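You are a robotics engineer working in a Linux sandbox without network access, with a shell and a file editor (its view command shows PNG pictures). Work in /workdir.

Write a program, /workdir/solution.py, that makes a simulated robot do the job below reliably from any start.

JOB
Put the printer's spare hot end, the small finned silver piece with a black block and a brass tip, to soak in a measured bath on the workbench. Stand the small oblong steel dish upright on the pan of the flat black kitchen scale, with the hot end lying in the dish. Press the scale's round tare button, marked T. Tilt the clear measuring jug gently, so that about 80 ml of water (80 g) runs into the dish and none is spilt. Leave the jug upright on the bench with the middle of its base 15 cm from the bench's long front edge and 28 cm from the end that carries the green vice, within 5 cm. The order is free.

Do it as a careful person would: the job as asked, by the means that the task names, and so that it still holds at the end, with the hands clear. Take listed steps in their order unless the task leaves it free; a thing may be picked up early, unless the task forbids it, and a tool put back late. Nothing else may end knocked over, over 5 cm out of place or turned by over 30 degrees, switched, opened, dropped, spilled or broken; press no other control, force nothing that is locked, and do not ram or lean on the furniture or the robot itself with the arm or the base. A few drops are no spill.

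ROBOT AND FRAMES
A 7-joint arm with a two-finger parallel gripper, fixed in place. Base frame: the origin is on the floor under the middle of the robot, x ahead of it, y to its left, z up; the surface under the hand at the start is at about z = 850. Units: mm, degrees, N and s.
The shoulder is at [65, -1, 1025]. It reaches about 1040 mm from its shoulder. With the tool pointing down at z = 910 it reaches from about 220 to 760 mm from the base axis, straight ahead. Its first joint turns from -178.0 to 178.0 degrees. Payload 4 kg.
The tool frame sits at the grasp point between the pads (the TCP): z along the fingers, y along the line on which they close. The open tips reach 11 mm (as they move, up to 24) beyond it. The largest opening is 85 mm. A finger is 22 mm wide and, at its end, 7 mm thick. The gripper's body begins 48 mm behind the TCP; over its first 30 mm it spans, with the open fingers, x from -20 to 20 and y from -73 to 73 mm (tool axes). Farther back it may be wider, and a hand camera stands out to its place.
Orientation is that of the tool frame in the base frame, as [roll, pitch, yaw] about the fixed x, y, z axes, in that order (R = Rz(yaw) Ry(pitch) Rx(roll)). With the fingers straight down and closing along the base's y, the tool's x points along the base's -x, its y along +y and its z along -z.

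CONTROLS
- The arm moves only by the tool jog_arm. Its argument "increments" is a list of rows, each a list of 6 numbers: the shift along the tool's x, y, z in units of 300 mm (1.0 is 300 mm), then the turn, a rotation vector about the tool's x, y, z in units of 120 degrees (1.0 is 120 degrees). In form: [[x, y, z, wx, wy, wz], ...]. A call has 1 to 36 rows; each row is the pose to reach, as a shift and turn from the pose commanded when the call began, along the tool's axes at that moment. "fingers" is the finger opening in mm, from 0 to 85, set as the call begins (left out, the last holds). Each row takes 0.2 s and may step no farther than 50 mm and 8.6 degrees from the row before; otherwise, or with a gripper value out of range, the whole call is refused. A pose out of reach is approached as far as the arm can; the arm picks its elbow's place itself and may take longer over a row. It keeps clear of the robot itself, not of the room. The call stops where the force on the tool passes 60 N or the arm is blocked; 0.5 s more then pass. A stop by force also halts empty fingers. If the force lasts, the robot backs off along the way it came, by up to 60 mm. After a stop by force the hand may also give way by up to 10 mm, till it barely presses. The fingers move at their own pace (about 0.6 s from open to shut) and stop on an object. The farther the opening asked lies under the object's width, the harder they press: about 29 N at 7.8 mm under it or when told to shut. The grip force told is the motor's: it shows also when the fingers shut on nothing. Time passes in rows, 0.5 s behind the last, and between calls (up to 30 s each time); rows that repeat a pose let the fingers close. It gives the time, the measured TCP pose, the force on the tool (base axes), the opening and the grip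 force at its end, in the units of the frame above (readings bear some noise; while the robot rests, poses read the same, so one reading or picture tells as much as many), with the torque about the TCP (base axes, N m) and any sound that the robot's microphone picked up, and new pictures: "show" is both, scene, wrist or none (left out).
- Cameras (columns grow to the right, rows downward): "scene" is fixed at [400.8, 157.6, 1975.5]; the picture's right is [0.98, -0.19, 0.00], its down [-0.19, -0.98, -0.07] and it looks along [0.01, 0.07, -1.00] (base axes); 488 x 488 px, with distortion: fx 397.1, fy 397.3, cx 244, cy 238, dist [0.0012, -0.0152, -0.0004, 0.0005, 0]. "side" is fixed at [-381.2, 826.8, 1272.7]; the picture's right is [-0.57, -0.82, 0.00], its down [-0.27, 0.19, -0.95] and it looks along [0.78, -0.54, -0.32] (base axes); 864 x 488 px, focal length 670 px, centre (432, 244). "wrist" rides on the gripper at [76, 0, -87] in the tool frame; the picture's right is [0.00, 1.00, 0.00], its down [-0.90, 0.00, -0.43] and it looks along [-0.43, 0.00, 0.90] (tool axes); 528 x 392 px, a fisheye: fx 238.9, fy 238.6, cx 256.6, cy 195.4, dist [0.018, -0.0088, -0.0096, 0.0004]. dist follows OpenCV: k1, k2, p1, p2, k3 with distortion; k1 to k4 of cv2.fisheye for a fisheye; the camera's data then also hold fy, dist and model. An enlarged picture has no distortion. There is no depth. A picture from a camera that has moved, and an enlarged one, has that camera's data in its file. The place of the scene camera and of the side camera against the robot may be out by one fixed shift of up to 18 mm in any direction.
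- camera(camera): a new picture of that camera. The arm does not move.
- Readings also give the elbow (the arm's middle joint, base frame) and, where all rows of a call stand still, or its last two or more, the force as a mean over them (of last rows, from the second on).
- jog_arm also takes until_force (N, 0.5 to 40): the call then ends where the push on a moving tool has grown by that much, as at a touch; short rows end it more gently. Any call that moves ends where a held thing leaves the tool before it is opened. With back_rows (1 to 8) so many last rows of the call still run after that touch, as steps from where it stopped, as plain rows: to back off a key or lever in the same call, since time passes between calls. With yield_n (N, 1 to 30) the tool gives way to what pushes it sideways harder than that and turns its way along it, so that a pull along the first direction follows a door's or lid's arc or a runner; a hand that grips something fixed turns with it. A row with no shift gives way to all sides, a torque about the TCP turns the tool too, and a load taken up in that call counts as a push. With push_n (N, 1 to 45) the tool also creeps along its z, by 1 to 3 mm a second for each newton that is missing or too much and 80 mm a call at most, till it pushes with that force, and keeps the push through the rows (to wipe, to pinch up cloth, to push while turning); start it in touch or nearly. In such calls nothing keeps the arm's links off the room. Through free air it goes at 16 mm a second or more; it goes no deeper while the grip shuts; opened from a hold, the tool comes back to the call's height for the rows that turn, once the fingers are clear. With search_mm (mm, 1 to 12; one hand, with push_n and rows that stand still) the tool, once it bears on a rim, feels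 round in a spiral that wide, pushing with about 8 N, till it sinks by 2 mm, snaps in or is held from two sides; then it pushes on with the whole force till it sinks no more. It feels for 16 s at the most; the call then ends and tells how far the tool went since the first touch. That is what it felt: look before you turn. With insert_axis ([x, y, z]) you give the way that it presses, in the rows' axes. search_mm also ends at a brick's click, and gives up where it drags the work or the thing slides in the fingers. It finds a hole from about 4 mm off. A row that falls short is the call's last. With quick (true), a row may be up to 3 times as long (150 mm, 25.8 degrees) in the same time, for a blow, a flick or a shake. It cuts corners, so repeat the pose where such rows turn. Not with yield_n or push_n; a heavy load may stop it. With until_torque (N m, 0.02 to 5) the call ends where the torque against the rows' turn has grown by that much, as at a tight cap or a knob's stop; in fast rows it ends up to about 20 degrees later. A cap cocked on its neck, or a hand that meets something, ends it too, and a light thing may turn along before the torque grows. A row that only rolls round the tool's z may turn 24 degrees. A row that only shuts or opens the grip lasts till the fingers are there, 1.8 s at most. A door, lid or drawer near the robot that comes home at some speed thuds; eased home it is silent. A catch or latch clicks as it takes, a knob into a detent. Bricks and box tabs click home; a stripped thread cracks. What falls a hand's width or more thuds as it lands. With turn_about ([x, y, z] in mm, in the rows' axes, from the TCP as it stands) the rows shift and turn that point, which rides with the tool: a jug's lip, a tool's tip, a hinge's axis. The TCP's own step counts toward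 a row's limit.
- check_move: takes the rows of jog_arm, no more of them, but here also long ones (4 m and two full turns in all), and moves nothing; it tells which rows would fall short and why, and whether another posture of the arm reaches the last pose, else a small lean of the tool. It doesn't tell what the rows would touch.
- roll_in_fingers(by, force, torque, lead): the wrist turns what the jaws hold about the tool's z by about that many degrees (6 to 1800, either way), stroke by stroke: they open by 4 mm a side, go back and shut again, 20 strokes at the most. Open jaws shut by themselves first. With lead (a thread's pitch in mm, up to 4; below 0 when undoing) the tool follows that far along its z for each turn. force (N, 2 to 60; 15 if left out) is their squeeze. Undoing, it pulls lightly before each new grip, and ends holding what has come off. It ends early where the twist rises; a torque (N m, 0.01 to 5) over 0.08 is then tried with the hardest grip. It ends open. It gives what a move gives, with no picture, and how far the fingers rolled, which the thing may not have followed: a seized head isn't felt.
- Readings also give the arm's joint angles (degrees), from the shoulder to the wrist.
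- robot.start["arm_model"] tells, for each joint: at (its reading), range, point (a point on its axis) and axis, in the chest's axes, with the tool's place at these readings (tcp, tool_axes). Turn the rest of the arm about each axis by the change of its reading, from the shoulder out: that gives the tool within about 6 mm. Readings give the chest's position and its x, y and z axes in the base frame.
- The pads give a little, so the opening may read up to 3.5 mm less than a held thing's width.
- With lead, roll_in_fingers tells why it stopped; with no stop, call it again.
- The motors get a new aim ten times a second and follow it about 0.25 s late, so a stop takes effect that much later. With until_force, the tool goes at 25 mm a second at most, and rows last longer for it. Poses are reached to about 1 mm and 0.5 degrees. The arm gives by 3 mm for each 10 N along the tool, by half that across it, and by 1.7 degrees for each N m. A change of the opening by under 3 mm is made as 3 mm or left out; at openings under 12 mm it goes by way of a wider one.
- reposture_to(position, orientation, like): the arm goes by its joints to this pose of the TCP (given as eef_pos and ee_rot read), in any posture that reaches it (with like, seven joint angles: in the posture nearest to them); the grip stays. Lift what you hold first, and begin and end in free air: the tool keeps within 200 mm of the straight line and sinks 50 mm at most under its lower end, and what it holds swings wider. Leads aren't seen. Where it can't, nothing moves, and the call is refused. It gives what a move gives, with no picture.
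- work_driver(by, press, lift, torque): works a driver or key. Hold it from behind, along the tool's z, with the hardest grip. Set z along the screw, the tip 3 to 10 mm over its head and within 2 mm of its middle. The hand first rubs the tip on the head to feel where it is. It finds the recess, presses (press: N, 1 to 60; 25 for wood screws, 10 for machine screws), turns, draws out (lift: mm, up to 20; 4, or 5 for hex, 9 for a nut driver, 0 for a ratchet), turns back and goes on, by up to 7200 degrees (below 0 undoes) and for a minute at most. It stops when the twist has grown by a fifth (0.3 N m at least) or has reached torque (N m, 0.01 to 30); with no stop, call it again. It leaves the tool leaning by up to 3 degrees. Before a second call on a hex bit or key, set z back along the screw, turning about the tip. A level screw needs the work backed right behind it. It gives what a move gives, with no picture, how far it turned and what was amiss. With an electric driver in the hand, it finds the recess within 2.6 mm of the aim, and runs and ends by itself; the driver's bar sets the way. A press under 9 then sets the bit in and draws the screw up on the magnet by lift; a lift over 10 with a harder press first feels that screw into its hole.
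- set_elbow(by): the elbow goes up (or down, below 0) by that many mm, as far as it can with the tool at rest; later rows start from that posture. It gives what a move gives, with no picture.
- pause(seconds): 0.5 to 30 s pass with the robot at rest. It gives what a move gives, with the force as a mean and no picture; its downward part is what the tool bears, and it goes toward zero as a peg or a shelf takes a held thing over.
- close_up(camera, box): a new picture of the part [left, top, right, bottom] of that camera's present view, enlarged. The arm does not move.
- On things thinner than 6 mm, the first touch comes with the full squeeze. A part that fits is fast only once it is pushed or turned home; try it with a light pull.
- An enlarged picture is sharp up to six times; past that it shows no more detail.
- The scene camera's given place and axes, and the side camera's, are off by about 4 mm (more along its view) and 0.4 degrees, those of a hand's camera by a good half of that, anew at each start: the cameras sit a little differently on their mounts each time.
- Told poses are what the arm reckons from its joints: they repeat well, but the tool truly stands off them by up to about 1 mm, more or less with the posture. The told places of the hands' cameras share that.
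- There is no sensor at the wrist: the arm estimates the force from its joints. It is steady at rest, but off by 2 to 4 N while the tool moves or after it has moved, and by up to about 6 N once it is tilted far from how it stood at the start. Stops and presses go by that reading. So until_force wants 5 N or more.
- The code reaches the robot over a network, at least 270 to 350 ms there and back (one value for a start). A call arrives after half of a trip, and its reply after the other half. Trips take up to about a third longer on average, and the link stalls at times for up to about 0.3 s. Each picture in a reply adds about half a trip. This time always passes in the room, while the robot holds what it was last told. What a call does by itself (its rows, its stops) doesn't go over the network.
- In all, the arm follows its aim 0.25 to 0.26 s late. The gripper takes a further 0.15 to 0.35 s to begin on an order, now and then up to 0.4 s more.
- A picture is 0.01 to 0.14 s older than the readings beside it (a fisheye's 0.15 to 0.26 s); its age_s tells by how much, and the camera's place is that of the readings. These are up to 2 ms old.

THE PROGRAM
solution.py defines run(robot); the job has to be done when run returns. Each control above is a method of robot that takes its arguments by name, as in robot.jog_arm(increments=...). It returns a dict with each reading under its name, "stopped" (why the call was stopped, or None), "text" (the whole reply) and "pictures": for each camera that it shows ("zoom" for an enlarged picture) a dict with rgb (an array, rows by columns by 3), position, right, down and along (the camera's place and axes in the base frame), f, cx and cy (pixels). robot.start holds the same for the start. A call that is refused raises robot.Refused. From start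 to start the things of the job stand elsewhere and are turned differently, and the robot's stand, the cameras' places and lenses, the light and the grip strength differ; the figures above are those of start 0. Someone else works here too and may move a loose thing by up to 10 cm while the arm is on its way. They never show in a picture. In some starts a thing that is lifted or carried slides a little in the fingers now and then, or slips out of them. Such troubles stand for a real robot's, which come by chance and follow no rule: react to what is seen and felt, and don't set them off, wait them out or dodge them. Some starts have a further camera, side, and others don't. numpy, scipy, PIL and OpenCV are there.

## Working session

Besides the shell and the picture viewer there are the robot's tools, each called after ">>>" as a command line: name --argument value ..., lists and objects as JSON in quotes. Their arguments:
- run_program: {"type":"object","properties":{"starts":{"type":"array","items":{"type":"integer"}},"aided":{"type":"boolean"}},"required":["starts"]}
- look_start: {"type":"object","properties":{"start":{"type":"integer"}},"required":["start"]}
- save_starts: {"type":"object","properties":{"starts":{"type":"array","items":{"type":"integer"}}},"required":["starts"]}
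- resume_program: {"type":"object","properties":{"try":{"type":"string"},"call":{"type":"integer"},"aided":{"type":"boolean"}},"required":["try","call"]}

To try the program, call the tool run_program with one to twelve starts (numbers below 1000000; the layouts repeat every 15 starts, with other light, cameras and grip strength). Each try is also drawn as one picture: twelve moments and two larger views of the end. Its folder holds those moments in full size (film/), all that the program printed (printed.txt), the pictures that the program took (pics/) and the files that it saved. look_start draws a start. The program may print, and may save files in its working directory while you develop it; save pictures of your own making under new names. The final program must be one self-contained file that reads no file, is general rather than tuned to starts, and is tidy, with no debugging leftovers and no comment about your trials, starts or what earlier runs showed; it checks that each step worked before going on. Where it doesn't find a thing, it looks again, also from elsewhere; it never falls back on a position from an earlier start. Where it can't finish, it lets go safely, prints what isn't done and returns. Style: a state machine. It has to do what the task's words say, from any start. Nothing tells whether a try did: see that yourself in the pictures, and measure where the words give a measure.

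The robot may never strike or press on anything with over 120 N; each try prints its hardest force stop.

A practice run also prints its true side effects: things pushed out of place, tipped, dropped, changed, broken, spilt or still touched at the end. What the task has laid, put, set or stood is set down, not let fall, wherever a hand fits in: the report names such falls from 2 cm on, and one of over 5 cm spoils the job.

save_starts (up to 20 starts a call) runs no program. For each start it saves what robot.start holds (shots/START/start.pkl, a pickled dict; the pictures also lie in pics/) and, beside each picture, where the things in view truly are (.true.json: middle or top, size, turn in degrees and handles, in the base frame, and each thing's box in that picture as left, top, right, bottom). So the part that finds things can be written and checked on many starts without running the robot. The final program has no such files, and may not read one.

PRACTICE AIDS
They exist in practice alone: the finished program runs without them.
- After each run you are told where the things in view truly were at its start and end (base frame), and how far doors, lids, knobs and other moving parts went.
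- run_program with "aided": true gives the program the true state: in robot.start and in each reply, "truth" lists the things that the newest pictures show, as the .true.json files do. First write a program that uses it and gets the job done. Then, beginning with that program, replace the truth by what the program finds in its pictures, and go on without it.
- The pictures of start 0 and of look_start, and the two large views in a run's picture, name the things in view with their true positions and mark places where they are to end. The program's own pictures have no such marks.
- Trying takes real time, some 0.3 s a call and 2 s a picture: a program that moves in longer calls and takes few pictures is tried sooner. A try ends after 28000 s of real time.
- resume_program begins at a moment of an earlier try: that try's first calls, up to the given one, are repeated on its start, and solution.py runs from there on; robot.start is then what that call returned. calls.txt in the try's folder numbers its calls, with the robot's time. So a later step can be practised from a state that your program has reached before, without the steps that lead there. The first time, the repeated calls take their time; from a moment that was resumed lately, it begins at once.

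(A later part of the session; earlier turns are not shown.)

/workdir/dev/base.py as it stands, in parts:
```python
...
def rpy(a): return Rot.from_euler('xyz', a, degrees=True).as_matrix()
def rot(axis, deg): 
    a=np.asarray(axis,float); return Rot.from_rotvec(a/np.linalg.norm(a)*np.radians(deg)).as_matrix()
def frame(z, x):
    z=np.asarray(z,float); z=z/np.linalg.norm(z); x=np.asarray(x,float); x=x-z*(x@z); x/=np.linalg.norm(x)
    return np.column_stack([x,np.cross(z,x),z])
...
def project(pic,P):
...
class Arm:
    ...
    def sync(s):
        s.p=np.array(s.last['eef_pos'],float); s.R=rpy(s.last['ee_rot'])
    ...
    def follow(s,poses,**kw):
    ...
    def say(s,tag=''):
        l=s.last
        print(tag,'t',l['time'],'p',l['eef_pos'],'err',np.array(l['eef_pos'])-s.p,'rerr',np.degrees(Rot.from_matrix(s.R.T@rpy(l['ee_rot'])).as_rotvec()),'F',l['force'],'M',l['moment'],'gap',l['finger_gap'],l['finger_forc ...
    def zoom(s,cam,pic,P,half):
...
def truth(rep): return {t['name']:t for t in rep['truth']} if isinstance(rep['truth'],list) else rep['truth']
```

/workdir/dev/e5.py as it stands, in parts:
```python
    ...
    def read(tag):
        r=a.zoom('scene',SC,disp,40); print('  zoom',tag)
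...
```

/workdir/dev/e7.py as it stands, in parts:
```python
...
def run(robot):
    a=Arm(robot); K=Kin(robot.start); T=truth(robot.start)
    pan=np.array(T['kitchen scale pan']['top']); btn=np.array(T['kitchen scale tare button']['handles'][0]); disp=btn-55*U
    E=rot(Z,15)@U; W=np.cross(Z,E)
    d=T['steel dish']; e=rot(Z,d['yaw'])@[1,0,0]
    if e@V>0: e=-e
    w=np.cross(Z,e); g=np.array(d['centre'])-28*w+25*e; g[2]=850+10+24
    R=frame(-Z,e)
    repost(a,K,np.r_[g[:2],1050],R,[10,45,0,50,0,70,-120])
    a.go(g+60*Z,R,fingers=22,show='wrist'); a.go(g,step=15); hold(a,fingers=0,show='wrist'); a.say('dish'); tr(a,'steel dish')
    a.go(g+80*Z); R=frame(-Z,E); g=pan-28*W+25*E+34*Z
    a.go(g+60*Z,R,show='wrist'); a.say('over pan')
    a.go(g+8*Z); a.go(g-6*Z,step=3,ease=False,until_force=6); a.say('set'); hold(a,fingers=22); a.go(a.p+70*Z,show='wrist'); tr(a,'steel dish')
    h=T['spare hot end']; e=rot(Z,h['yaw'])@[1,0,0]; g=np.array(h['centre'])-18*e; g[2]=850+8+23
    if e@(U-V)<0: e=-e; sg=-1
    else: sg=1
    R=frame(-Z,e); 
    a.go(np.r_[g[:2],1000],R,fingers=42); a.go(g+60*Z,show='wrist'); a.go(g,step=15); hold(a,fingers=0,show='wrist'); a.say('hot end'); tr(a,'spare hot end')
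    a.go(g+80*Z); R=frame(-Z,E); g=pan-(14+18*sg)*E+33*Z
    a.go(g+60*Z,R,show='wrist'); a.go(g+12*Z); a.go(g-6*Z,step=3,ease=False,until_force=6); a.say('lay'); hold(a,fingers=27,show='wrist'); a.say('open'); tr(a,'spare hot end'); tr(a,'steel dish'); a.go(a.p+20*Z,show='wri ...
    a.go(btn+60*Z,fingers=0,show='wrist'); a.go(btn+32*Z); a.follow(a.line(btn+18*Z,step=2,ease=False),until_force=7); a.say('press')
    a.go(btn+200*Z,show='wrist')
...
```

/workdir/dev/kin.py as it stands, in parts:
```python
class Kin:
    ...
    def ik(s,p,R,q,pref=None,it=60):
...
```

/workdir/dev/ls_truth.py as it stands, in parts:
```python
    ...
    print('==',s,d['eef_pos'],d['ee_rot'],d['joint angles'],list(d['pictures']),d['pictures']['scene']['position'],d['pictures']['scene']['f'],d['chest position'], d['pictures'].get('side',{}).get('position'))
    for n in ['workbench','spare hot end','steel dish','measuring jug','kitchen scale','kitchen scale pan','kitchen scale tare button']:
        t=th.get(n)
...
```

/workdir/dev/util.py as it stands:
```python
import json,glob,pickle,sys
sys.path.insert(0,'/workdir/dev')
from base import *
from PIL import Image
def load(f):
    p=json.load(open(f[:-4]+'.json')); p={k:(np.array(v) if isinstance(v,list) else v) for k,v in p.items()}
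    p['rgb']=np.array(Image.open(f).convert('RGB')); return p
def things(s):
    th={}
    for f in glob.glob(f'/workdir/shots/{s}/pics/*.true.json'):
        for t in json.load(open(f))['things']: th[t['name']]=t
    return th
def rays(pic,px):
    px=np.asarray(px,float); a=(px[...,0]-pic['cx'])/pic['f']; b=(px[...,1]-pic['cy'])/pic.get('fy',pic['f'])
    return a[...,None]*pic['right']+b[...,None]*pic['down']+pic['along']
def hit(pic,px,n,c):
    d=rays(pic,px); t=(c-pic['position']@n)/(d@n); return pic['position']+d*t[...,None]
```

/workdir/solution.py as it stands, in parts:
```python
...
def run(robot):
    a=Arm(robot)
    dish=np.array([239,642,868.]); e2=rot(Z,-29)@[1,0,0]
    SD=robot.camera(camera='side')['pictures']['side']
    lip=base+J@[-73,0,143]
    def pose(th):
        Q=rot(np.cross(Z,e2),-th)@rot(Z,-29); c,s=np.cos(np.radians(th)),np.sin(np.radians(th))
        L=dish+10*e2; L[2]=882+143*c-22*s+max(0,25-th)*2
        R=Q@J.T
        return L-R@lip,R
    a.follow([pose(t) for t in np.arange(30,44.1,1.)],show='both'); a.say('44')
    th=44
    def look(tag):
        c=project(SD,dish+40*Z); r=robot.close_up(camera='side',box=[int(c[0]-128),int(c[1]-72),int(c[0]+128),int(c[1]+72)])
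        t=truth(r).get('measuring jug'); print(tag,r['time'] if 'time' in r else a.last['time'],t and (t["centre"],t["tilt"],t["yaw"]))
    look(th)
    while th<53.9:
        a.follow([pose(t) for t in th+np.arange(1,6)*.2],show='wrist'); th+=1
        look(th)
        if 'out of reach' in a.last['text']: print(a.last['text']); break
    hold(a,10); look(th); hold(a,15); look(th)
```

View /workdir/dev/m0.png

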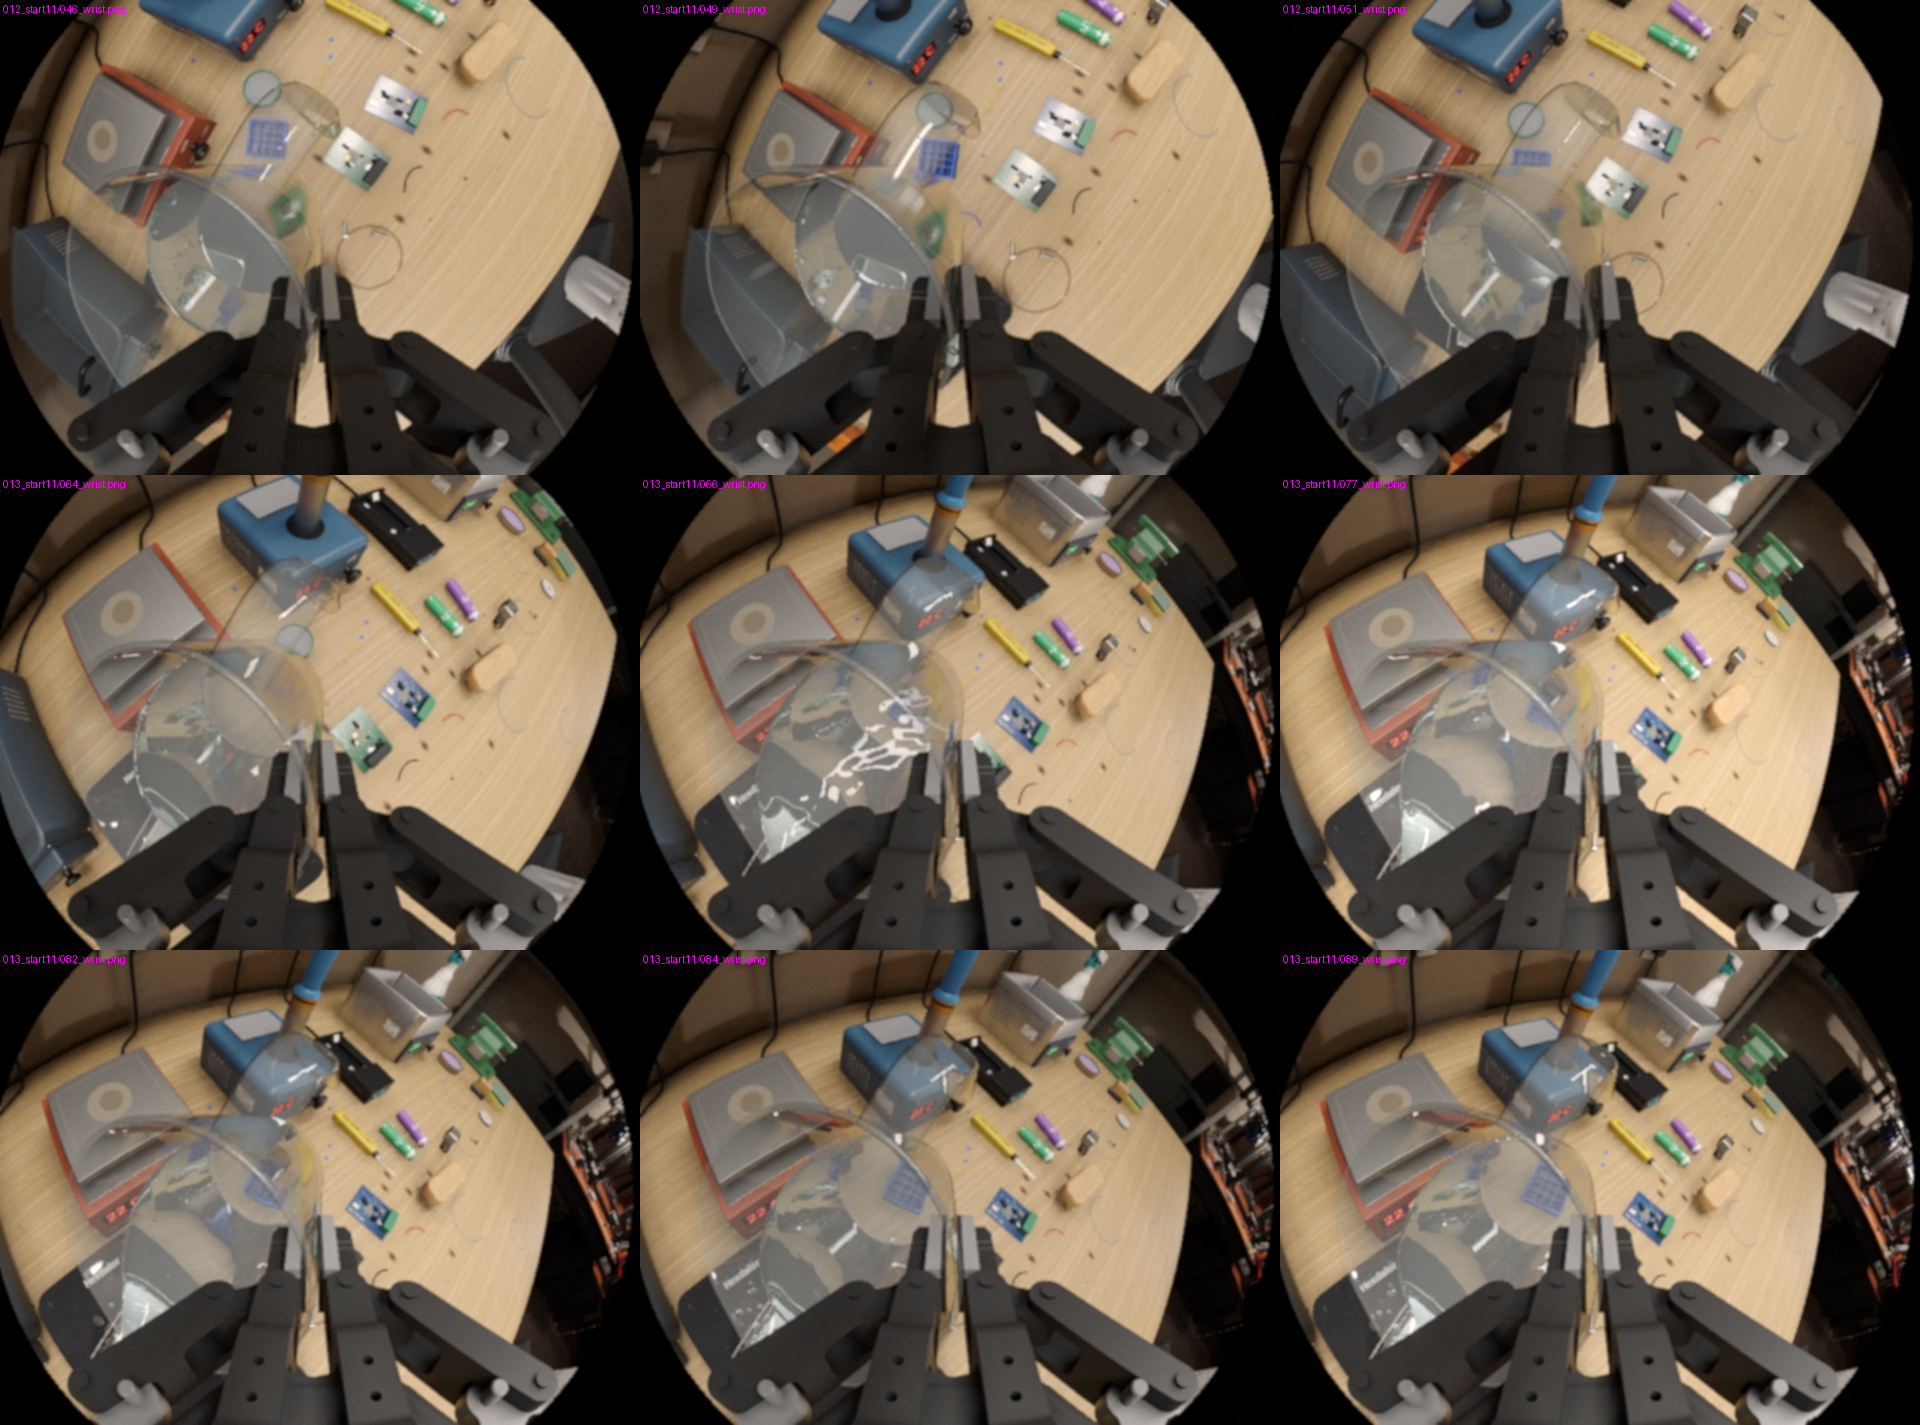

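```bash
cd /workdir; cat > dev/s1.py <<'EOF'
from util import *
exec(open('/workdir/dev/kin.py').read())
fs=sorted(glob.glob('/workdir/runs/012_start11/pics/*wrist.png'))+sorted(glob.glob('/workdir/runs/013_start11/pics/*wrist.png'))
mx=np.max([load(f)['rgb'] for f in fs],0)
pic=load(fs[0])
g=mx.max(2)
cv2.imwrite('/workdir/dev/m1.png',cv2.resize(np.hstack([mx[...,::-1],np.dstack([(g<85)*255]*3).astype(np.uint8)]),None,fx=1.5,fy=1.5))
print({k:v for k,v in pic.items() if k!='rgb'})
EOF
cd dev; python s1.py
```

```text
{'position': array([ 354.3,  496.7, 1165.8]), 'right': array([-0.19, -0.98, -0.06]), 'down': array([-0.95,  0.17,  0.27]), 'along': array([-0.25,  0.1 , -0.96]), 'f': 238.9, 'cx': 256.6, 'cy': 195.4, 'fy': 238.6, 'dist': array([ 0.02, -0.01, -0.01,  0.  ]), 'model': 'fisheye', 'age_s': 0.198}
```

View /workdir/dev/m1.png

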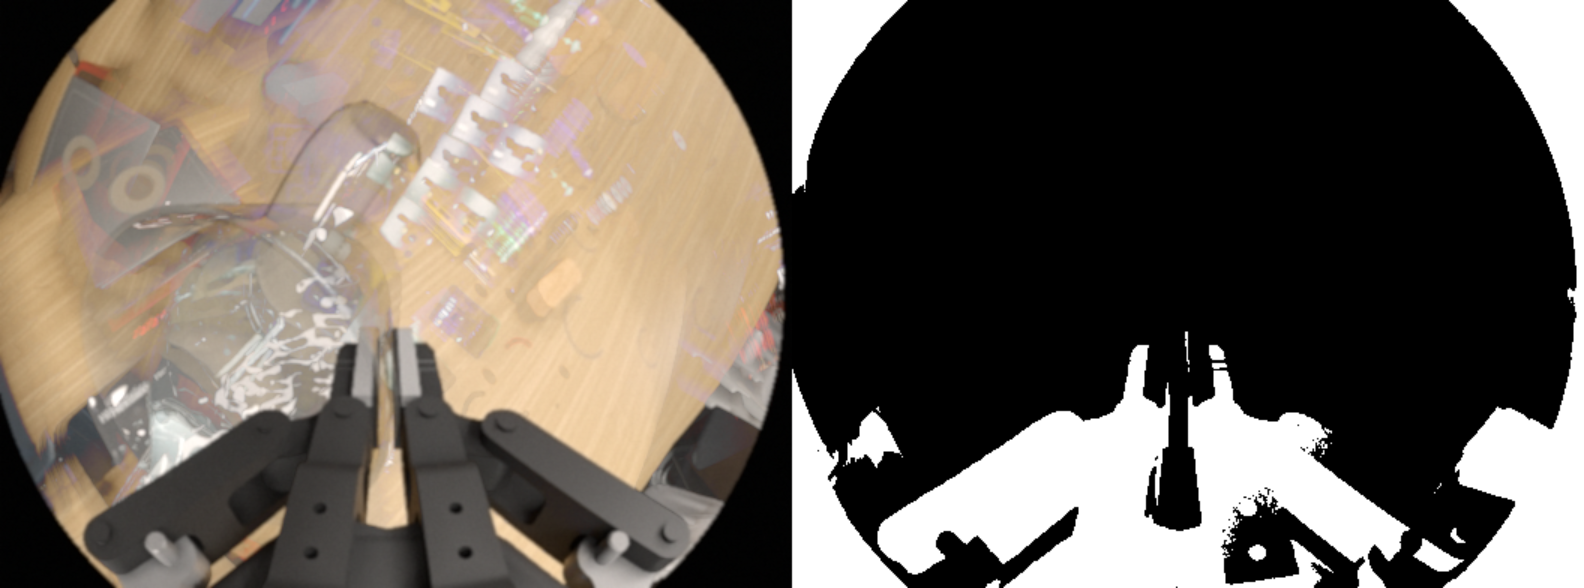

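```bash
cd /workdir; cat > dev/s2.py <<'EOF'
from util import *
exec(open('/workdir/dev/kin.py').read())
import itertools
half=[(20,23),(20,34),(33,34),(40,75),(53,84),(78,78),(198,150),(199,165),(183,200)]
poly=np.array([(257+a,195+b) for a,b in half]+[(257-a,195+b) for a,b in half[::-1]],np.float32)
def wristpic(p,R):
    return dict(position=p+R@[76,0,-87],right=R@[0,1,0],down=R@[-.902,0,-.432],along=R@[-.432,0,.902],f=238.9,fy=238.6,cx=256.6,cy=195.4,model='fisheye',dist=[.018,-.0088,-.0096,.0004])
def grasp(az,lean,depth=18,tap=.08):
    # jug frame: x handle, z up; returns tool pose in it
    n=rot(Z,-az)@[1,0,0]; tg=np.cross(Z,n); up=Z*np.cos(tap)+n*np.sin(tap)
    h=n*(56-depth*.06)+Z*(145-depth); l=np.radians(lean)
    return h,frame(-up*np.cos(l)-tg*np.sin(l),tg)   # lean>0: top of hand toward the handle
def jugpose(dish,psi,th,back=0):
    e=rot(Z,psi)@U; Q=rot(np.cross(Z,e),-th)@rot(Z,psi-45); c,s=np.cos(np.radians(th)),np.sin(np.radians(th))
    L=dish+back*e; L[2]=890+143*c-22*s
    return L-Q@[-73,0,143],Q
st=pickle.load(open('/workdir/shots/0/start.pkl','rb')); K=Kin(st)
def reach(p,R,like):
    q,e=K.ik(p,R,np.array(like,float),pref=None); w=p-310*R[:,2]
    return e,np.linalg.norm(w-[65,0,1025]),q
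if __name__=='__main__':
  for az,lean in [(90,0),(90,10),(100,0),(100,10),(110,0),(110,10),(120,0),(120,10),(130,0),(130,10),(100,20),(110,20),(90,30)]:
    h,G=grasp(az,lean); out=f'az {az} lean {lean} '
    ax=np.array([757,191,850.])-13.5*U; Q=rot(Z,-45)
    out+='pick %.0f '%reach(ax+Q@h,Q@G,[10,45,0,50,0,70,-120])[1]
    for psi,dv in [(0,0),(0,20),(-10,25),(10,0),(15,0)]:
        pan=np.array([206,677,868.]); disp=pan-104*V; dish=pan+dv*V; m=[]
        for th in (35,45,55):
            o,Q=jugpose(dish.copy(),psi,th,-5); p,R=o+Q@h,Q@G; pic=wristpic(p,R)
            px=project(pic,[disp+a*U+b*V for a in (-22,0,22) for b in (-10,10)])
            m.append(int(-max(cv2.pointPolygonTest(poly,tuple(map(float,x)),True) for x in px)))
        o,Q=jugpose(dish.copy(),psi,60,-5); e,w,q=reach(o+Q@h,Q@G,[85,46,-8,57,52,91,-87])
        out+=f'| {psi},{dv}: {m} w{w:.0f} e{e:.0f} '
    o,Q=jugpose(dish.copy(),0,35); tip=o+Q@(h+G@[-11,-7,24]); lip=o+Q@[-73,0,143]
    print(out,'tip over lip %.0f'%(tip[2]-lip[2]))
EOF
cd dev; python s2.py
```

```text
az 90 lean 0 pick 693 | 0,0: [-42, -53, -54] w791 e187 | 0,20: [-42, -53, -55] w804 e220 | -10,25: [-25, -46, -53] w841 e289 | 10,0: [-56, -57, -57] w755 e81 | 15,0: [-57, -51, -50] w736 e33  tip over lip 3
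az 90 lean 10 pick 720 | 0,0: [-21, -41, -57] w777 e157 | 0,20: [-19, -40, -57] w790 e196 | -10,25: [-2, -22, -41] w824 e280 | 10,0: [-34, -54, -57] w744 e57 | 15,0: [-40, -59, -54] w727 e0  tip over lip 3
az 100 lean 0 pick 688 | 0,0: [-32, -55, -54] w796 e192 | 0,20: [-27, -44, -45] w808 e224 | -10,25: [-9, -24, -37] w846 e286 | 10,0: [-45, -50, -48] w759 e88 | 15,0: [-52, -57, -55] w739 e35  tip over lip -1
az 100 lean 10 pick 706 | 0,0: [-9, -32, -54] w774 e145 | 0,20: [-9, -27, -43] w787 e184 | -10,25: [9, -7, -22] w823 e272 | 10,0: [-24, -45, -48] w740 e40 | 15,0: [-32, -53, -55] w722 e0  tip over lip -2
az 110 lean 0 pick 684 | 0,0: [-14, -31, -46] w801 e200 | 0,20: [-1, -16, -30] w814 e230 | -10,25: [17, 3, -8] w852 e283 | 10,0: [-28, -46, -43] w764 e101 | 15,0: [-35, -51, -50] w744 e48  tip over lip -5
az 110 lean 10 pick 693 | 0,0: [3, -15, -32] w774 e139 | 0,20: [15, -1, -17] w787 e179 | -10,25: [34, 18, 4] w824 e268 | 10,0: [-10, -29, -48] w738 e29 | 15,0: [-17, -37, -49] w720 e0  tip over lip -6
az 120 lean 0 pick 683 | 0,0: [12, -2, -16] w809 e211 | 0,20: [28, 14, 3] w821 e239 | -10,25: [46, 34, 25] w859 e277 | 10,0: [0, -17, -33] w771 e118 | 15,0: [-7, -25, -42] w751 e61  tip over lip -9
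az 120 lean 10 pick 683 | 0,0: [28, 10, -5] w776 e141 | 0,20: [43, 26, 12] w789 e181 | -10,25: [61, 47, 34] w827 e268 | 10,0: [15, -3, -22] w739 e26 | 15,0: [8, -11, -31] w720 e0  tip over lip -9
az 130 lean 0 pick 685 | 0,0: [42, 29, 17] w817 e223 | 0,20: [61, 49, 40] w830 e250 | -10,25: [78, 68, 61] w867 e261 | 10,0: [29, 15, 0] w780 e139 | 15,0: [22, 7, -8] w760 e84  tip over lip -12
az 130 lean 10 pick 675 | 0,0: [56, 40, 24] w781 e148 | 0,20: [74, 59, 45] w793 e188 | -10,25: [92, 79, 68] w832 e271 | 10,0: [43, 25, 7] w742 e38 | 15,0: [36, 17, -1] w722 e0  tip over lip -12
az 100 lean 20 pick 724 | 0,0: [11, -9, -32] w750 e72 | 0,20: [11, -9, -26] w763 e119 | -10,25: [29, 9, -5] w796 e217 | 10,0: [-2, -25, -45] w720 e0 | 15,0: [-8, -33, -54] w704 e0  tip over lip -1
az 110 lean 20 pick 703 | 0,0: [21, 1, -17] w744 e50 | 0,20: [32, 13, -3] w757 e92 | -10,25: [51, 33, 17] w792 e202 | 10,0: [8, -12, -33] w711 e0 | 15,0: [1, -20, -41] w694 e0  tip over lip -5
az 90 lean 30 pick 771 | 0,0: [1, -3, -18] w740 e47 | 0,20: [16, 5, -15] w754 e92 | -10,25: [27, 22, 3] w779 e179 | 10,0: [-6, -13, -32] w718 e0 | 15,0: [-10, -19, -39] w708 e0  tip over lip 4
```

```bash
cd /workdir; cat > dev/s3.py <<'EOF'
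from s2 import *
for az,lean in [(100,25),(100,30),(105,30),(110,25),(110,30),(110,35),(115,25),(115,30),(120,20),(120,25),(120,30),(120,35),(125,25),(130,25)]:
    h,G=grasp(az,lean,14); out=f'az {az} lean {lean} '
    ax=np.array([757,191,850.])-13.5*U; Q=rot(Z,-45)
    out+='pick %.0f '%reach(ax+Q@h,Q@G,[10,45,0,50,0,70,-120])[1]
    for psi,dv in [(0,0),(0,15),(5,10),(10,0),(10,10)]:
        pan=np.array([206,677,868.]); disp=pan-104*V; dish=pan+dv*V; m=[]
        for th in (35,45,55):
            o,Q=jugpose(dish.copy(),psi,th,-5); p,R=o+Q@h,Q@G; pic=wristpic(p,R)
            px=project(pic,[disp+a*U+b*V for a in (-20,0,20) for b in (-9,9)])
            m.append(int(-max(cv2.pointPolygonTest(poly,tuple(map(float,x)),True) for x in px)))
        o,Q=jugpose(dish.copy(),psi,60,-5); e,w,q=reach(o+Q@h,Q@G,[85,46,-8,57,52,91,-87])
        out+=f'| {psi},{dv}: {m} w{w:.0f} e{e:.0f} '
    o,Q=jugpose(dish.copy(),0,35); tip=o+Q@(h+G@[-11,-7,24]); lip=o+Q@[-73,0,143]
    print(out,'tip %.0f'%(tip[2]-lip[2]))
print(q)
EOF
cd dev; python s3.py; cd ..; grep -h "jug t\|lift t" runs/*/printed.txt | cut -c1-50,130-260 | head -20; grep -o "gap [0-9.]* [0-9.]*" -r runs/*/printed.txt | awk '$3>5' | awk -F: '{a[$1]=$2} END{for(k in a) print k,a[k]}' | sort
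```

```text
az 100 lean 25 pick 735 | 0,0: [25, 3, -15] w740 e41 | 0,15: [27, 3, -15] w750 e71 | 5,10: [20, -2, -25] w733 e0 | 10,0: [14, -10, -31] w712 e0 | 10,10: [12, -9, -32] w718 e0  tip 3
az 100 lean 30 pick 744 | 0,0: [27, 14, -5] w727 e0 | 0,15: [39, 14, -7] w737 e16 | 5,10: [31, 9, -14] w720 e0 | 10,0: [21, 0, -22] w701 e0 | 10,10: [24, 0, -20] w707 e0  tip 3
az 105 lean 30 pick 729 | 0,0: [39, 17, -5] w720 e0 | 0,15: [44, 21, 2] w730 e0 | 5,10: [35, 11, -8] w712 e0 | 10,0: [29, 5, -18] w692 e0 | 10,10: [29, 3, -16] w698 e0  tip 1
az 110 lean 25 pick 710 | 0,0: [36, 14, -4] w731 e0 | 0,15: [43, 23, 5] w740 e31 | 5,10: [33, 12, -6] w721 e0 | 10,0: [22, 0, -19] w699 e0 | 10,10: [26, 5, -15] w705 e0  tip -1
az 110 lean 30 pick 715 | 0,0: [47, 23, 3] w714 e0 | 0,15: [52, 31, 12] w724 e0 | 5,10: [43, 21, 1] w705 e0 | 10,0: [34, 9, -11] w684 e0 | 10,10: [35, 13, -7] w690 e0  tip -1
az 110 lean 35 pick 720 | 0,0: [54, 32, 11] w697 e0 | 0,15: [62, 40, 20] w706 e0 | 5,10: [53, 30, 9] w689 e0 | 10,0: [45, 18, -3] w669 e0 | 10,10: [46, 22, 0] w676 e0  tip 0
az 115 lean 25 pick 697 | 0,0: [45, 25, 6] w727 e0 | 0,15: [54, 35, 16] w737 e8 | 5,10: [44, 24, 4] w717 e0 | 10,0: [32, 11, -9] w693 e0 | 10,10: [37, 16, -4] w700 e0  tip -3
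az 115 lean 30 pick 701 | 0,0: [55, 33, 13] w709 e0 | 0,15: [63, 43, 23] w718 e0 | 5,10: [53, 32, 11] w699 e0 | 10,0: [41, 19, -2] w677 e0 | 10,10: [46, 24, 2] w683 e0  tip -3
az 120 lean 20 pick 685 | 0,0: [48, 29, 11] w744 e44 | 0,15: [59, 40, 23] w753 e76 | 5,10: [48, 29, 10] w732 e0 | 10,0: [35, 15, -4] w707 e0 | 10,10: [41, 21, 1] w713 e0  tip -5
az 120 lean 25 pick 686 | 0,0: [57, 37, 17] w725 e0 | 0,15: [67, 47, 29] w734 e0 | 5,10: [56, 36, 16] w713 e0 | 10,0: [44, 22, 1] w689 e0 | 10,10: [49, 28, 7] w695 e0  tip -5
az 120 lean 30 pick 687 | 0,0: [66, 44, 24] w705 e0 | 0,15: [75, 55, 35] w714 e0 | 5,10: [65, 43, 22] w694 e0 | 10,0: [52, 30, 8] w671 e0 | 10,10: [57, 35, 13] w677 e0  tip -4
az 120 lean 35 pick 688 | 0,0: [75, 52, 31] w685 e0 | 0,15: [84, 62, 41] w694 e0 | 5,10: [73, 51, 29] w675 e0 | 10,0: [61, 38, 15] w653 e0 | 10,10: [66, 43, 20] w659 e0  tip -3
az 125 lean 25 pick 674 | 0,0: [69, 49, 30] w723 e0 | 0,15: [80, 61, 42] w732 e0 | 5,10: [69, 49, 29] w711 e0 | 10,0: [56, 35, 13] w686 e0 | 10,10: [62, 41, 19] w692 e0  tip -6
az 130 lean 25 pick 663 | 0,0: [82, 63, 43] w722 e0 | 0,15: [95, 75, 57] w731 e0 | 5,10: [83, 63, 43] w709 e0 | 10,0: [69, 48, 26] w684 e0 | 10,10: [76, 55, 33] w690 e0  tip -8
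[  96.84   59.24    2.37   41.11   42.63   92.28 -162.1 ]
lift t 20.5 p [705.8, 166.1, 1019.4] err [ 0.66 -0] gap 14.1 23.1 q [-13.1, 34.1, -13.2, 102.6, 81.2, -37.6, -46.6] elb [286.8, -59.1, 1373.9] None
lift t 51.0 p [706.3, 170.0, 1010.1] err [ 0.41 -02] gap 16.1 22.9 q [-17.7, 46.9, -16.3, 109.3, 58.3, -61.2, -13.9] elb [350.1, -98.0, 1314.2] None
lift t 82.6 p [705.3, 171.3, 1013.7] err [-0.41 -01.7 22.7 q [7.2, 31.0, 8.5, 88.2, 121.7, -41.0, -96.8] elb [277.2, 22.0, 1384.9] None
lift t 16.5 p [650.6, 178.4, 1041.9] err [ 0.11 -0] gap 5.5 22.4 q [16.0, 28.6, -0.5, 72.7, -0.6, 58.5, -6.7] elb [254.8, 49.9, 1393.9] None
lift t 65.8 p [628.0, 175.3, 1040.6] err [ 0.07 -0 gap 4.0 20.3 q [22.1, 32.5, 6.7, 63.8, -0.9, 73.5, -33.8] elb [272.1, 79.9, 1378.9] None
lift t 112.8 p [603.1, 190.1, 1038.7] err [-0.14 -] gap 5.3 21.2 q [24.3, 35.5, 12.1, 58.4, -8.5, 83.7, -63.9] elb [286.0, 96.0, 1366.8] None
jug t 73.8 p [628.1, 179.9, 980.7] err [-0.62 -0.4.8 25.1 q [18.5, 34.6, -0.5, 71.3, 3.3, 64.0, -32.1] elb [287.9, 71.1, 1371.0] None
lift t 77.7 p [628.8, 180.4, 1049.6] err [0.08 0.04.8 25.2 q [18.9, 32.9, -0.3, 61.5, 3.2, 75.5, -31.9] elb [278.1, 68.9, 1378.0] None
jug t 77.8 p [666.3, 147.4, 978.8] err [0.61 2.24  38.4 q [6.1, 39.6, -16.2, 64.2, 13.0, 67.3, -32.7] elb [325.9, 22.8, 1350.0] None
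lift t 81.6 p [666.9, 146.1, 1048.0] err [1.21 0.9p 5.0 37.9 q [7.0, 38.1, -16.0, 54.0, 12.1, 78.7, -31.2] elb [316.9, 26.0, 1356.9] None
runs/004_start5/printed.txt gap 0.0 18.4
runs/005_start5/printed.txt gap 5.3 21.7
runs/006_start10/printed.txt gap 4.8 24.8
runs/007_start10/printed.txt gap 4.8 25.4
runs/008_start10/printed.txt gap 4.8 25.2
runs/009_start11/printed.txt gap 5.3 38.4
runs/011_start5/printed.txt gap 5.3 5.3
runs/012_start11/printed.txt gap 5.0 37.6
runs/013_start11/printed.txt gap 5.0 38.1
```

```bash
cd /workdir; df -h . | tail -1; cat > dev/s4.py <<'EOF'
from s2 import *
for az,lean in [(110,35),(115,30),(115,35),(120,30)]:
  h,G=grasp(az,lean,14)
  for pan in ([206,677,868.],[312,641,868.]):
   for psi in (0,8):
    q=np.array([70,40,0,60,0,70,-130.]); out=''
    for th in (0,20,35,50,60,68):
        o,Q=jugpose(np.array(pan)+10*V,psi,th,-5); q,e=K.ik(o+Q@h,Q@G,q,pref=np.array([q[0],q[1],0,q[3],q[4],q[5],q[6]]))
        out+=f' {th}:q3 {q[2]:.0f} q5 {q[4]:.0f} q6 {q[5]:.0f} q7 {q[6]:.0f} e{e:.0f}|'
    print(az,lean,pan[0],psi,out)
EOF
cd dev; python s4.py; cd ..; ls runs/009_start11/pics/*wrist.png | tr '\n' ' '; ls runs/003_start9/pics | grep png | tr '\n' ' '
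```

```text
/dev/vda        252G  1.6G   80G   2% /
110 35 206 0  0:q3 -15 q5 -23 q6 43 q7 -116 e0| 20:q3 5 q5 -7 q6 59 q7 -131 e0| 35:q3 9 q5 5 q6 72 q7 -139 e0| 50:q3 9 q5 16 q6 86 q7 -143 e0| 60:q3 7 q5 24 q6 96 q7 -143 e0| 68:q3 6 q5 31 q6 106 q7 -141 e0|
110 35 206 8  0:q3 -17 q5 -24 q6 49 q7 -108 e0| 20:q3 3 q5 -10 q6 61 q7 -121 e0| 35:q3 8 q5 4 q6 70 q7 -129 e0| 50:q3 10 q5 16 q6 80 q7 -135 e0| 60:q3 8 q5 25 q6 87 q7 -138 e0| 68:q3 6 q5 32 q6 94 q7 -139 e0|
110 35 312 0  0:q3 -15 q5 -26 q6 51 q7 -105 e0| 20:q3 4 q5 -11 q6 61 q7 -118 e0| 35:q3 9 q5 3 q6 69 q7 -128 e0| 50:q3 10 q5 16 q6 78 q7 -134 e0| 60:q3 8 q5 25 q6 85 q7 -138 e0| 68:q3 6 q5 32 q6 91 q7 -139 e0|
110 35 312 8  0:q3 -17 q5 -25 q6 58 q7 -98 e0| 20:q3 2 q5 -13 q6 64 q7 -109 e0| 35:q3 8 q5 1 q6 67 q7 -118 e0| 50:q3 10 q5 15 q6 73 q7 -126 e0| 60:q3 9 q5 25 q6 77 q7 -132 e0| 68:q3 7 q5 33 q6 82 q7 -135 e0|
115 30 206 0  0:q3 -8 q5 -17 q6 46 q7 -129 e0| 20:q3 7 q5 -1 q6 63 q7 -142 e0| 35:q3 9 q5 11 q6 77 q7 -148 e0| 50:q3 9 q5 21 q6 91 q7 -149 e0| 60:q3 8 q5 29 q6 102 q7 -147 e0| 68:q3 7 q5 36 q6 113 q7 -141 e0|
115 30 206 8  0:q3 -11 q5 -18 q6 51 q7 -119 e0| 20:q3 6 q5 -3 q6 63 q7 -131 e0| 35:q3 9 q5 10 q6 73 q7 -139 e0| 50:q3 10 q5 21 q6 83 q7 -143 e0| 60:q3 8 q5 30 q6 91 q7 -144 e0| 68:q3 6 q5 37 q6 97 q7 -144 e0|
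115 30 312 0  0:q3 -9 q5 -21 q6 52 q7 -116 e0| 20:q3 7 q5 -5 q6 63 q7 -129 e0| 35:q3 10 q5 9 q6 72 q7 -137 e0| 50:q3 10 q5 21 q6 82 q7 -142 e0| 60:q3 8 q5 30 q6 89 q7 -144 e0| 68:q3 6 q5 37 q6 95 q7 -144 e0|
115 30 312 8  0:q3 -12 q5 -21 q6 58 q7 -108 e0| 20:q3 5 q5 -6 q6 64 q7 -119 e0| 35:q3 9 q5 8 q6 68 q7 -128 e0| 50:q3 11 q5 21 q6 74 q7 -135 e0| 60:q3 9 q5 31 q6 80 q7 -140 e0| 68:q3 7 q5 38 q6 84 q7 -143 e0|
115 35 206 0  0:q3 -12 q5 -22 q6 39 q7 -123 e0| 20:q3 7 q5 -5 q6 56 q7 -138 e0| 35:q3 10 q5 8 q6 69 q7 -146 e0| 50:q3 9 q5 19 q6 83 q7 -149 e0| 60:q3 7 q5 27 q6 93 q7 -149 e0| 68:q3 6 q5 33 q6 102 q7 -147 e0|
115 35 206 8  0:q3 -16 q5 -23 q6 46 q7 -113 e0| 20:q3 5 q5 -8 q6 57 q7 -127 e0| 35:q3 9 q5 6 q6 66 q7 -136 e0| 50:q3 10 q5 18 q6 76 q7 -142 e0| 60:q3 8 q5 27 q6 84 q7 -145 e0| 68:q3 6 q5 34 q6 90 q7 -145 e0|
115 35 312 0  0:q3 -13 q5 -26 q6 47 q7 -110 e0| 20:q3 6 q5 -9 q6 57 q7 -124 e0| 35:q3 10 q5 5 q6 65 q7 -134 e0| 50:q3 11 q5 18 q6 75 q7 -141 e0| 60:q3 8 q5 27 q6 82 q7 -144 e0| 68:q3 7 q5 34 q6 88 q7 -145 e0|
115 35 312 8  0:q3 -16 q5 -25 q6 54 q7 -103 e0| 20:q3 3 q5 -11 q6 59 q7 -114 e0| 35:q3 9 q5 3 q6 63 q7 -124 e0| 50:q3 11 q5 17 q6 69 q7 -133 e0| 60:q3 9 q5 28 q6 74 q7 -138 e0| 68:q3 7 q5 35 q6 78 q7 -142 e0|
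120 30 206 0  0:q3 -5 q5 -15 q6 44 q7 -136 e0| 20:q3 9 q5 1 q6 62 q7 -148 e0| 35:q3 10 q5 13 q6 75 q7 -154 e0| 50:q3 9 q5 23 q6 89 q7 -155 e0| 60:q3 7 q5 31 q6 100 q7 -153 e0| 68:q3 7 q5 38 q6 109 q7 -148 e0|
120 30 206 8  0:q3 -9 q5 -17 q6 48 q7 -125 e0| 20:q3 7 q5 -1 q6 61 q7 -138 e0| 35:q3 10 q5 12 q6 70 q7 -145 e0| 50:q3 10 q5 24 q6 81 q7 -149 e0| 60:q3 8 q5 32 q6 89 q7 -151 e0| 68:q3 6 q5 39 q6 95 q7 -150 e0|
120 30 312 0  0:q3 -7 q5 -20 q6 49 q7 -122 e0| 20:q3 8 q5 -3 q6 60 q7 -135 e0| 35:q3 10 q5 11 q6 69 q7 -143 e0| 50:q3 10 q5 23 q6 79 q7 -148 e0| 60:q3 8 q5 32 q6 87 q7 -150 e0| 68:q3 6 q5 39 q6 93 q7 -151 e0|
120 30 312 8  0:q3 -10 q5 -20 q6 54 q7 -113 e0| 20:q3 6 q5 -5 q6 60 q7 -125 e0| 35:q3 10 q5 10 q6 65 q7 -134 e0| 50:q3 11 q5 23 q6 72 q7 -142 e0| 60:q3 9 q5 33 q6 77 q7 -147 e0| 68:q3 7 q5 40 q6 82 q7 -149 e0|
runs/009_start11/pics/000_wrist.png runs/009_start11/pics/003_wrist.png runs/009_start11/pics/005_wrist.png runs/009_start11/pics/008_wrist.png runs/009_start11/pics/014_wrist.png runs/009_start11/pics/017_wrist.png runs/009_start11/pics/019_wrist.png runs/009_start11/pics/022_wrist.png runs/009_start11/pics/026_wrist.png runs/009_start11/pics/028_wrist.png runs/009_start11/pics/029_wrist.png runs/009_start11/pics/030_wrist.png runs/009_start11/pics/034_wrist.png runs/009_start11/pics/035_wrist.png runs/009_start11/pics/038_wrist.png runs/009_start11/pics/043_wrist.png 000_scene.png 000_side.png 000_wrist.png 001_zoom.png 002_zoom.png 
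```

```bash
cd /workdir; cat > dev/e11.py <<'EOF'
LOG=[]
def rec(a,tag,rep=None):
    rep=rep or a.last
    for k,p in rep['pictures'].items():
        q=dict(p); q['png']=cv2.imencode('.png',q.pop('rgb'))[1]
        LOG.append(dict(tag=tag,cam=k,pic=q,truth=truth(rep),p=np.array(a.last['eef_pos']),R=rpy(a.last['ee_rot']),gap=a.last['finger_gap']))
    a.T.update(truth(rep)); return next(iter(rep['pictures'].values()))
def repost(a,K,p,R,like):
    q,e=K.ik(p,R,like,pref=np.array(like,float))
    a.last=a.r.reposture_to(position=[float(x) for x in p],orientation=[float(x) for x in Rot.from_matrix(R).as_euler('xyz',degrees=True)],like=[float(x) for x in q]); a.p,a.R=np.array(p),R
def hold(a,n=5,**kw): return a.follow([(a.p,a.R)]*n,**kw)
def head(p,R):
    az=np.degrees(np.arctan2(p[1],p[0]-65)); return az,(np.degrees(np.arctan2(R[1,0],R[0,0]))-az+180)%360-180
def travel(a,p,R,step=45,turn=8,**kw):
    dy=sum(head(p,R))-sum(head(a.p,a.R)); rv=Rot.from_matrix(a.R.T@rot(Z,-dy)@R).as_rotvec()
    n=int(np.ceil(1.5*max(np.linalg.norm(p-a.p)/step,(abs(dy)+np.degrees(np.linalg.norm(rv)))/turn,.1)))
    t=np.arange(1,n+1)/n; t=t*t*(3-2*t)
    return a.follow([(a.p+(p-a.p)*k,rot(Z,dy*k)@a.R@Rot.from_rotvec(rv*k).as_matrix()) for k in t]+[(p,R)]*2,**kw)
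def campose(C,T,up):
    al=(T-C)/np.linalg.norm(T-C); dn=-(up-al*(up@al)); dn/=np.linalg.norm(dn)
    x=-.432*al-.902*dn; z=.902*al-.432*dn; R=frame(z,x); return C-R@[76,0,-87],R
def zoomon(a,pic,P,r,tag):
    half=max(33,pic['f']*r/np.linalg.norm(P-pic['position'])); c=project(pic,P); h,w=pic['rgb'].shape[:2]
    half=min(half,h/2-1); x=int(np.clip(c[0]-half,0,w-2*half-1)); y=int(np.clip(c[1]-half,0,h-2*half-1))
    return rec(a,tag,a.r.close_up(camera='wrist',box=[x,y,x+int(2*half),y+int(2*half)]))
def run(robot):
    a=Arm(robot); K=Kin(robot.start); a.T=truth(robot.start); rec(a,'start')
    front=np.array(a.T['workbench'].get('top',a.T['workbench'].get('centre')))@V-290
    names=['kitchen scale','steel dish','spare hot end','measuring jug']; rad=[150,90,60,130]
    for i,(du,dv) in enumerate([(-280,130),(30,190),(330,130)]):
        C=(46+du)*U+(front+dv)*V+1270*Z; p,R=campose(C,C+90*V-420*Z,V)
        if i==0:
            az,h=head(p,R); repost(a,K,p,R,[az,10,0,90,0,50,h]); hold(a,3,fingers=0,show='both')
        else: travel(a,p,R,show='both')
        a.say('look'); rec(a,'look%d'%i); pic=a.last['pictures']['wrist']
        rec(a,'lookz%d'%i,robot.close_up(camera='wrist',box=[110,0,404,294]))
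        for n,r in zip(names,rad):
            if n in a.T and (i==0)==(n=='kitchen scale'): zoomon(a,pic,np.array(a.T[n]['centre']),r,'far '+n)
    for n,r,hgt in zip(names[::-1],rad[::-1],[370,230,250,300]):
        if n not in a.T: print('missing',n); continue
        P=np.array(a.T[n]['centre']); out=P-[65,0,0]; out[2]=0; out/=np.linalg.norm(out)
        for k,(side,back) in enumerate([(0,70),(110,110)] if n=='measuring jug' else [(0,50)]):
            C=P-out*back+np.cross(out,Z)*side; C[2]=850+hgt+(40 if n!='kitchen scale' and n!='measuring jug' else 0); p,R=campose(C,P-out*45,out)
            travel(a,p,R,show='wrist'); pic=rec(a,'near '+n); zoomon(a,pic,P,r*.85,'nearz '+n)
            if 'out of reach' in a.last['text']: print('reach',n); a.sync()
        print(n,P,a.T[n]['centre'],a.T[n]['yaw'],p[2])
    pickle.dump(LOG,open('log.pkl','wb'))
EOF
cat dev/base.py dev/kin.py dev/e11.py > solution.py
```

```text
(no output)
```

>>> run_program --starts '[0,3]' --aided true

```text
start 0: the program crashed; ended at 0 s after 1 calls; force stops 0; side effects: none; picture: runs/014_start0/film.png
truly, at the start (base frame, mm): spare hot end middle [525.0, 240.0, 861.0], turned -136.0 degrees; steel dish middle [622.0, 304.0, 864.0], turned -139.0 degrees; kitchen scale tare button middle [206.0, 529.0, 869.0], slid to -0.0 (shut 0.0, open 2.0); measuring jug middle [686.0, 191.0, 922.0], turned -45.0 degrees; workbench top [403.0, 346.0, 850.0], turned -135.0 degrees; kitchen scale pan top [241.0, 641.0, 868.0], turned -45.0 degrees; small bolt middle [261.0, 455.0, 854.0], turned -115.0 degrees; small bolt middle [273.0, 492.0, 854.0], turned -5.0 degrees; green circuit board middle [346.0, 467.0, 858.0], turned -135.0 degrees; blue wire end middle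 [315.0, 535.0, 851.0], turned -120.0 degrees; blue circuit board middle [400.0, 414.0, 858.0], turned -125.0 degrees; kitchen scale middle [228.0, 629.0, 859.0], turned -45.0 degrees; nail brush middle [453.0, 297.0, 867.0], turned -53.0 degrees
truly, at the end (base frame, mm): spare hot end middle [525.0, 240.0, 861.0], turned -136.0 degrees; steel dish middle [622.0, 304.0, 864.0], turned -139.0 degrees; kitchen scale tare button middle [206.0, 529.0, 869.0], slid to -0.0 (shut 0.0, open 2.0); measuring jug middle [686.0, 191.0, 922.0], turned -45.0 degrees; workbench top [403.0, 346.0, 850.0], turned -135.0 degrees; kitchen scale pan top [241.0, 641.0, 868.0], turned -45.0 degrees; small bolt middle [261.0, 455.0, 854.0], turned -115.0 degrees; small bolt middle [273.0, 492.0, 854.0], turned -5.0 degrees; green circuit board middle [346.0, 467.0, 858.0], turned -135.0 degrees; blue wire end middle [315.0, 535.0, 851.0], turned -120.0 degrees; blue circuit board middle [400.0, 414.0, 858.0], turned -125.0 degrees; kitchen scale middle [228.0, 629.0, 859.0], turned -45.0 degrees; nail brush middle [453.0, 297.0, 867.0], turned -53.0 degrees
truly, parts that move: kitchen scale tare button slides from 0 (shut) to 2 (open) mm: -0 at the start, -0 to -0 on the way, -0 at the end
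Traceback (most recent call last):
  File "solution.py", line 115, in run
    az,h=head(p,R); repost(a,K,p,R,[az,10,0,90,0,50,h]); hold(a,3,fingers=0,show='both')
                    ~~~~~~^^^^^^^^^^^^^^^^^^^^^^^^^^^^^
  File "solution.py", line 92, in repost
    a.last=a.r.reposture_to(position=[float(x) for x in p],orientation=[float(x) for x in Rot.from_matrix(R).as_euler('xyz',degrees=True)],like=[float(x) for x in q]); a.p,a.R=np.array(p),R
           ~~~~~~~~~~~~~~~~^^^^^^^^^^^^^^^^^^^^^^^^^^^^^^^^^^^^^^^^^^^^^^^^^^^^^^^^^^^^^^^^^^^^^^^^^^^^^^^^^^^^^^^^^^^^^^^^^^^^^^^^^^^^^^^^^^^^^^^^^^^^^^^^^^^^^^^^^^^
Refused: it found no way there; nothing moved

start 3: the program ran to its end; ended at 50 s after 24 calls; force stops 0; side effects: none; picture: runs/014_start3/film.png
truly, at the start (base frame, mm): spare hot end middle [597.0, 267.0, 861.0], turned -105.0 degrees; steel dish middle [482.0, 190.0, 864.0], turned 9.0 degrees; kitchen scale tare button middle [242.0, 564.0, 869.0], slid to -0.0 (shut 0.0, open 2.0); measuring jug middle [721.0, 226.0, 922.0], turned -45.0 degrees; workbench top [438.0, 382.0, 850.0], turned -135.0 degrees; kitchen scale pan top [276.0, 677.0, 868.0], turned -45.0 degrees
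truly, at the end (base frame, mm): spare hot end middle [597.0, 267.0, 861.0], turned -105.0 degrees; steel dish middle [482.0, 190.0, 864.0], turned 9.0 degrees; kitchen scale tare button middle [242.0, 564.0, 869.0], slid to -0.0 (shut 0.0, open 2.0); measuring jug middle [721.0, 226.0, 922.0], turned -45.0 degrees; workbench top [438.0, 382.0, 850.0], turned -135.0 degrees; kitchen scale pan top [276.0, 677.0, 868.0], turned -45.0 degrees; kitchen scale middle [264.0, 664.0, 859.0], turned -45.0 degrees; small bolt middle [308.0, 527.0, 854.0], turned -5.0 degrees; small bolt middle [297.0, 490.0, 854.0], turned -115.0 degrees; blue wire end middle [350.0, 570.0, 851.0], turned -120.0 degrees; paste dabber middle [167.0, 738.0, 875.0], turned -115.0 degrees; small bolt middle [116.0, 676.0, 854.0], turned -60.0 degrees; green circuit board middle [382.0, 502.0, 858.0], turned -135.0 degrees; hot plate dial middle [423.0, 658.0, 880.0], turned to 0.0 degrees (shut 0.0, open 220.0); half printed block middle [421.0, 591.0, 858.0], turned -108.0 degrees; black wire end middle [353.0, 446.0, 851.0], turned -35.0 degrees
truly, parts that move: kitchen scale tare button slides from 0 (shut) to 2 (open) mm: -0 at the start, -0 to -0 on the way, -0 at the end; dryer dial turns from 0 (shut) to 270 (open) degrees: 0 at the start, 0 to 0 on the way, 0 at the end; bath dial turns from 0 (shut) to 120 (open) degrees: 0 at the start, 0 to 0 on the way, 0 at the end; hot plate dial turns from 0 (shut) to 220 (open) degrees: 0 at the start, 0 to 0 on the way, 0 at the end
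look t 12.9 p [126.6, 457.8, 1154.8] err [0.12 0.39 0.11] rerr [-0.18 -0.09 -0.16] F [-0.2, -1.2, -2.2] M [0.32, -0.23, 0.0] gap 0.0 27.2 q [93.0, 3.1, -9.0, 95.1, 35.3, 64.0, -67.6] elb [64.0, 22.2, 1444.9] None
look t 17.9 p [387.8, 280.6, 1154.4] err [-0.31 -0.03 -0.29] rerr [-0.18 -0.19 -0.16] F [-0.6, 0.0, -0.8] M [0.13, -0.11, -0.11] gap 0.0 27.2 q [79.9, -12.8, 33.2, 107.5, 10.0, 45.8, -4.4] elb [50.9, -88.8, 1436.0] None
look t 24.2 p [557.8, 25.7, 1154.4] err [-0.02 -0.37 -0.29] rerr [-0.18 -0.19 -0.16] F [-0.7, -1.0, 1.0] M [0.1, -0.05, 0.03] gap 0.0 27.3 q [104.4, -29.8, 89.1, 89.8, 9.1, 58.6, 35.8] elb [122.0, -194.1, 1393.0] None
measuring jug [721. 226. 922.] [721.0, 226.0, 922.0] -45.0 1111.888729490726
spare hot end [597. 267. 861.] [597.0, 267.0, 861.0] -105.0 1008.1297611879428
steel dish [482. 190. 864.] [482.0, 190.0, 864.0] 9.0 1028.1640862275372
kitchen scale [264. 664. 859.] [264.0, 664.0, 859.0] -45.0 1038.1911543427384
```

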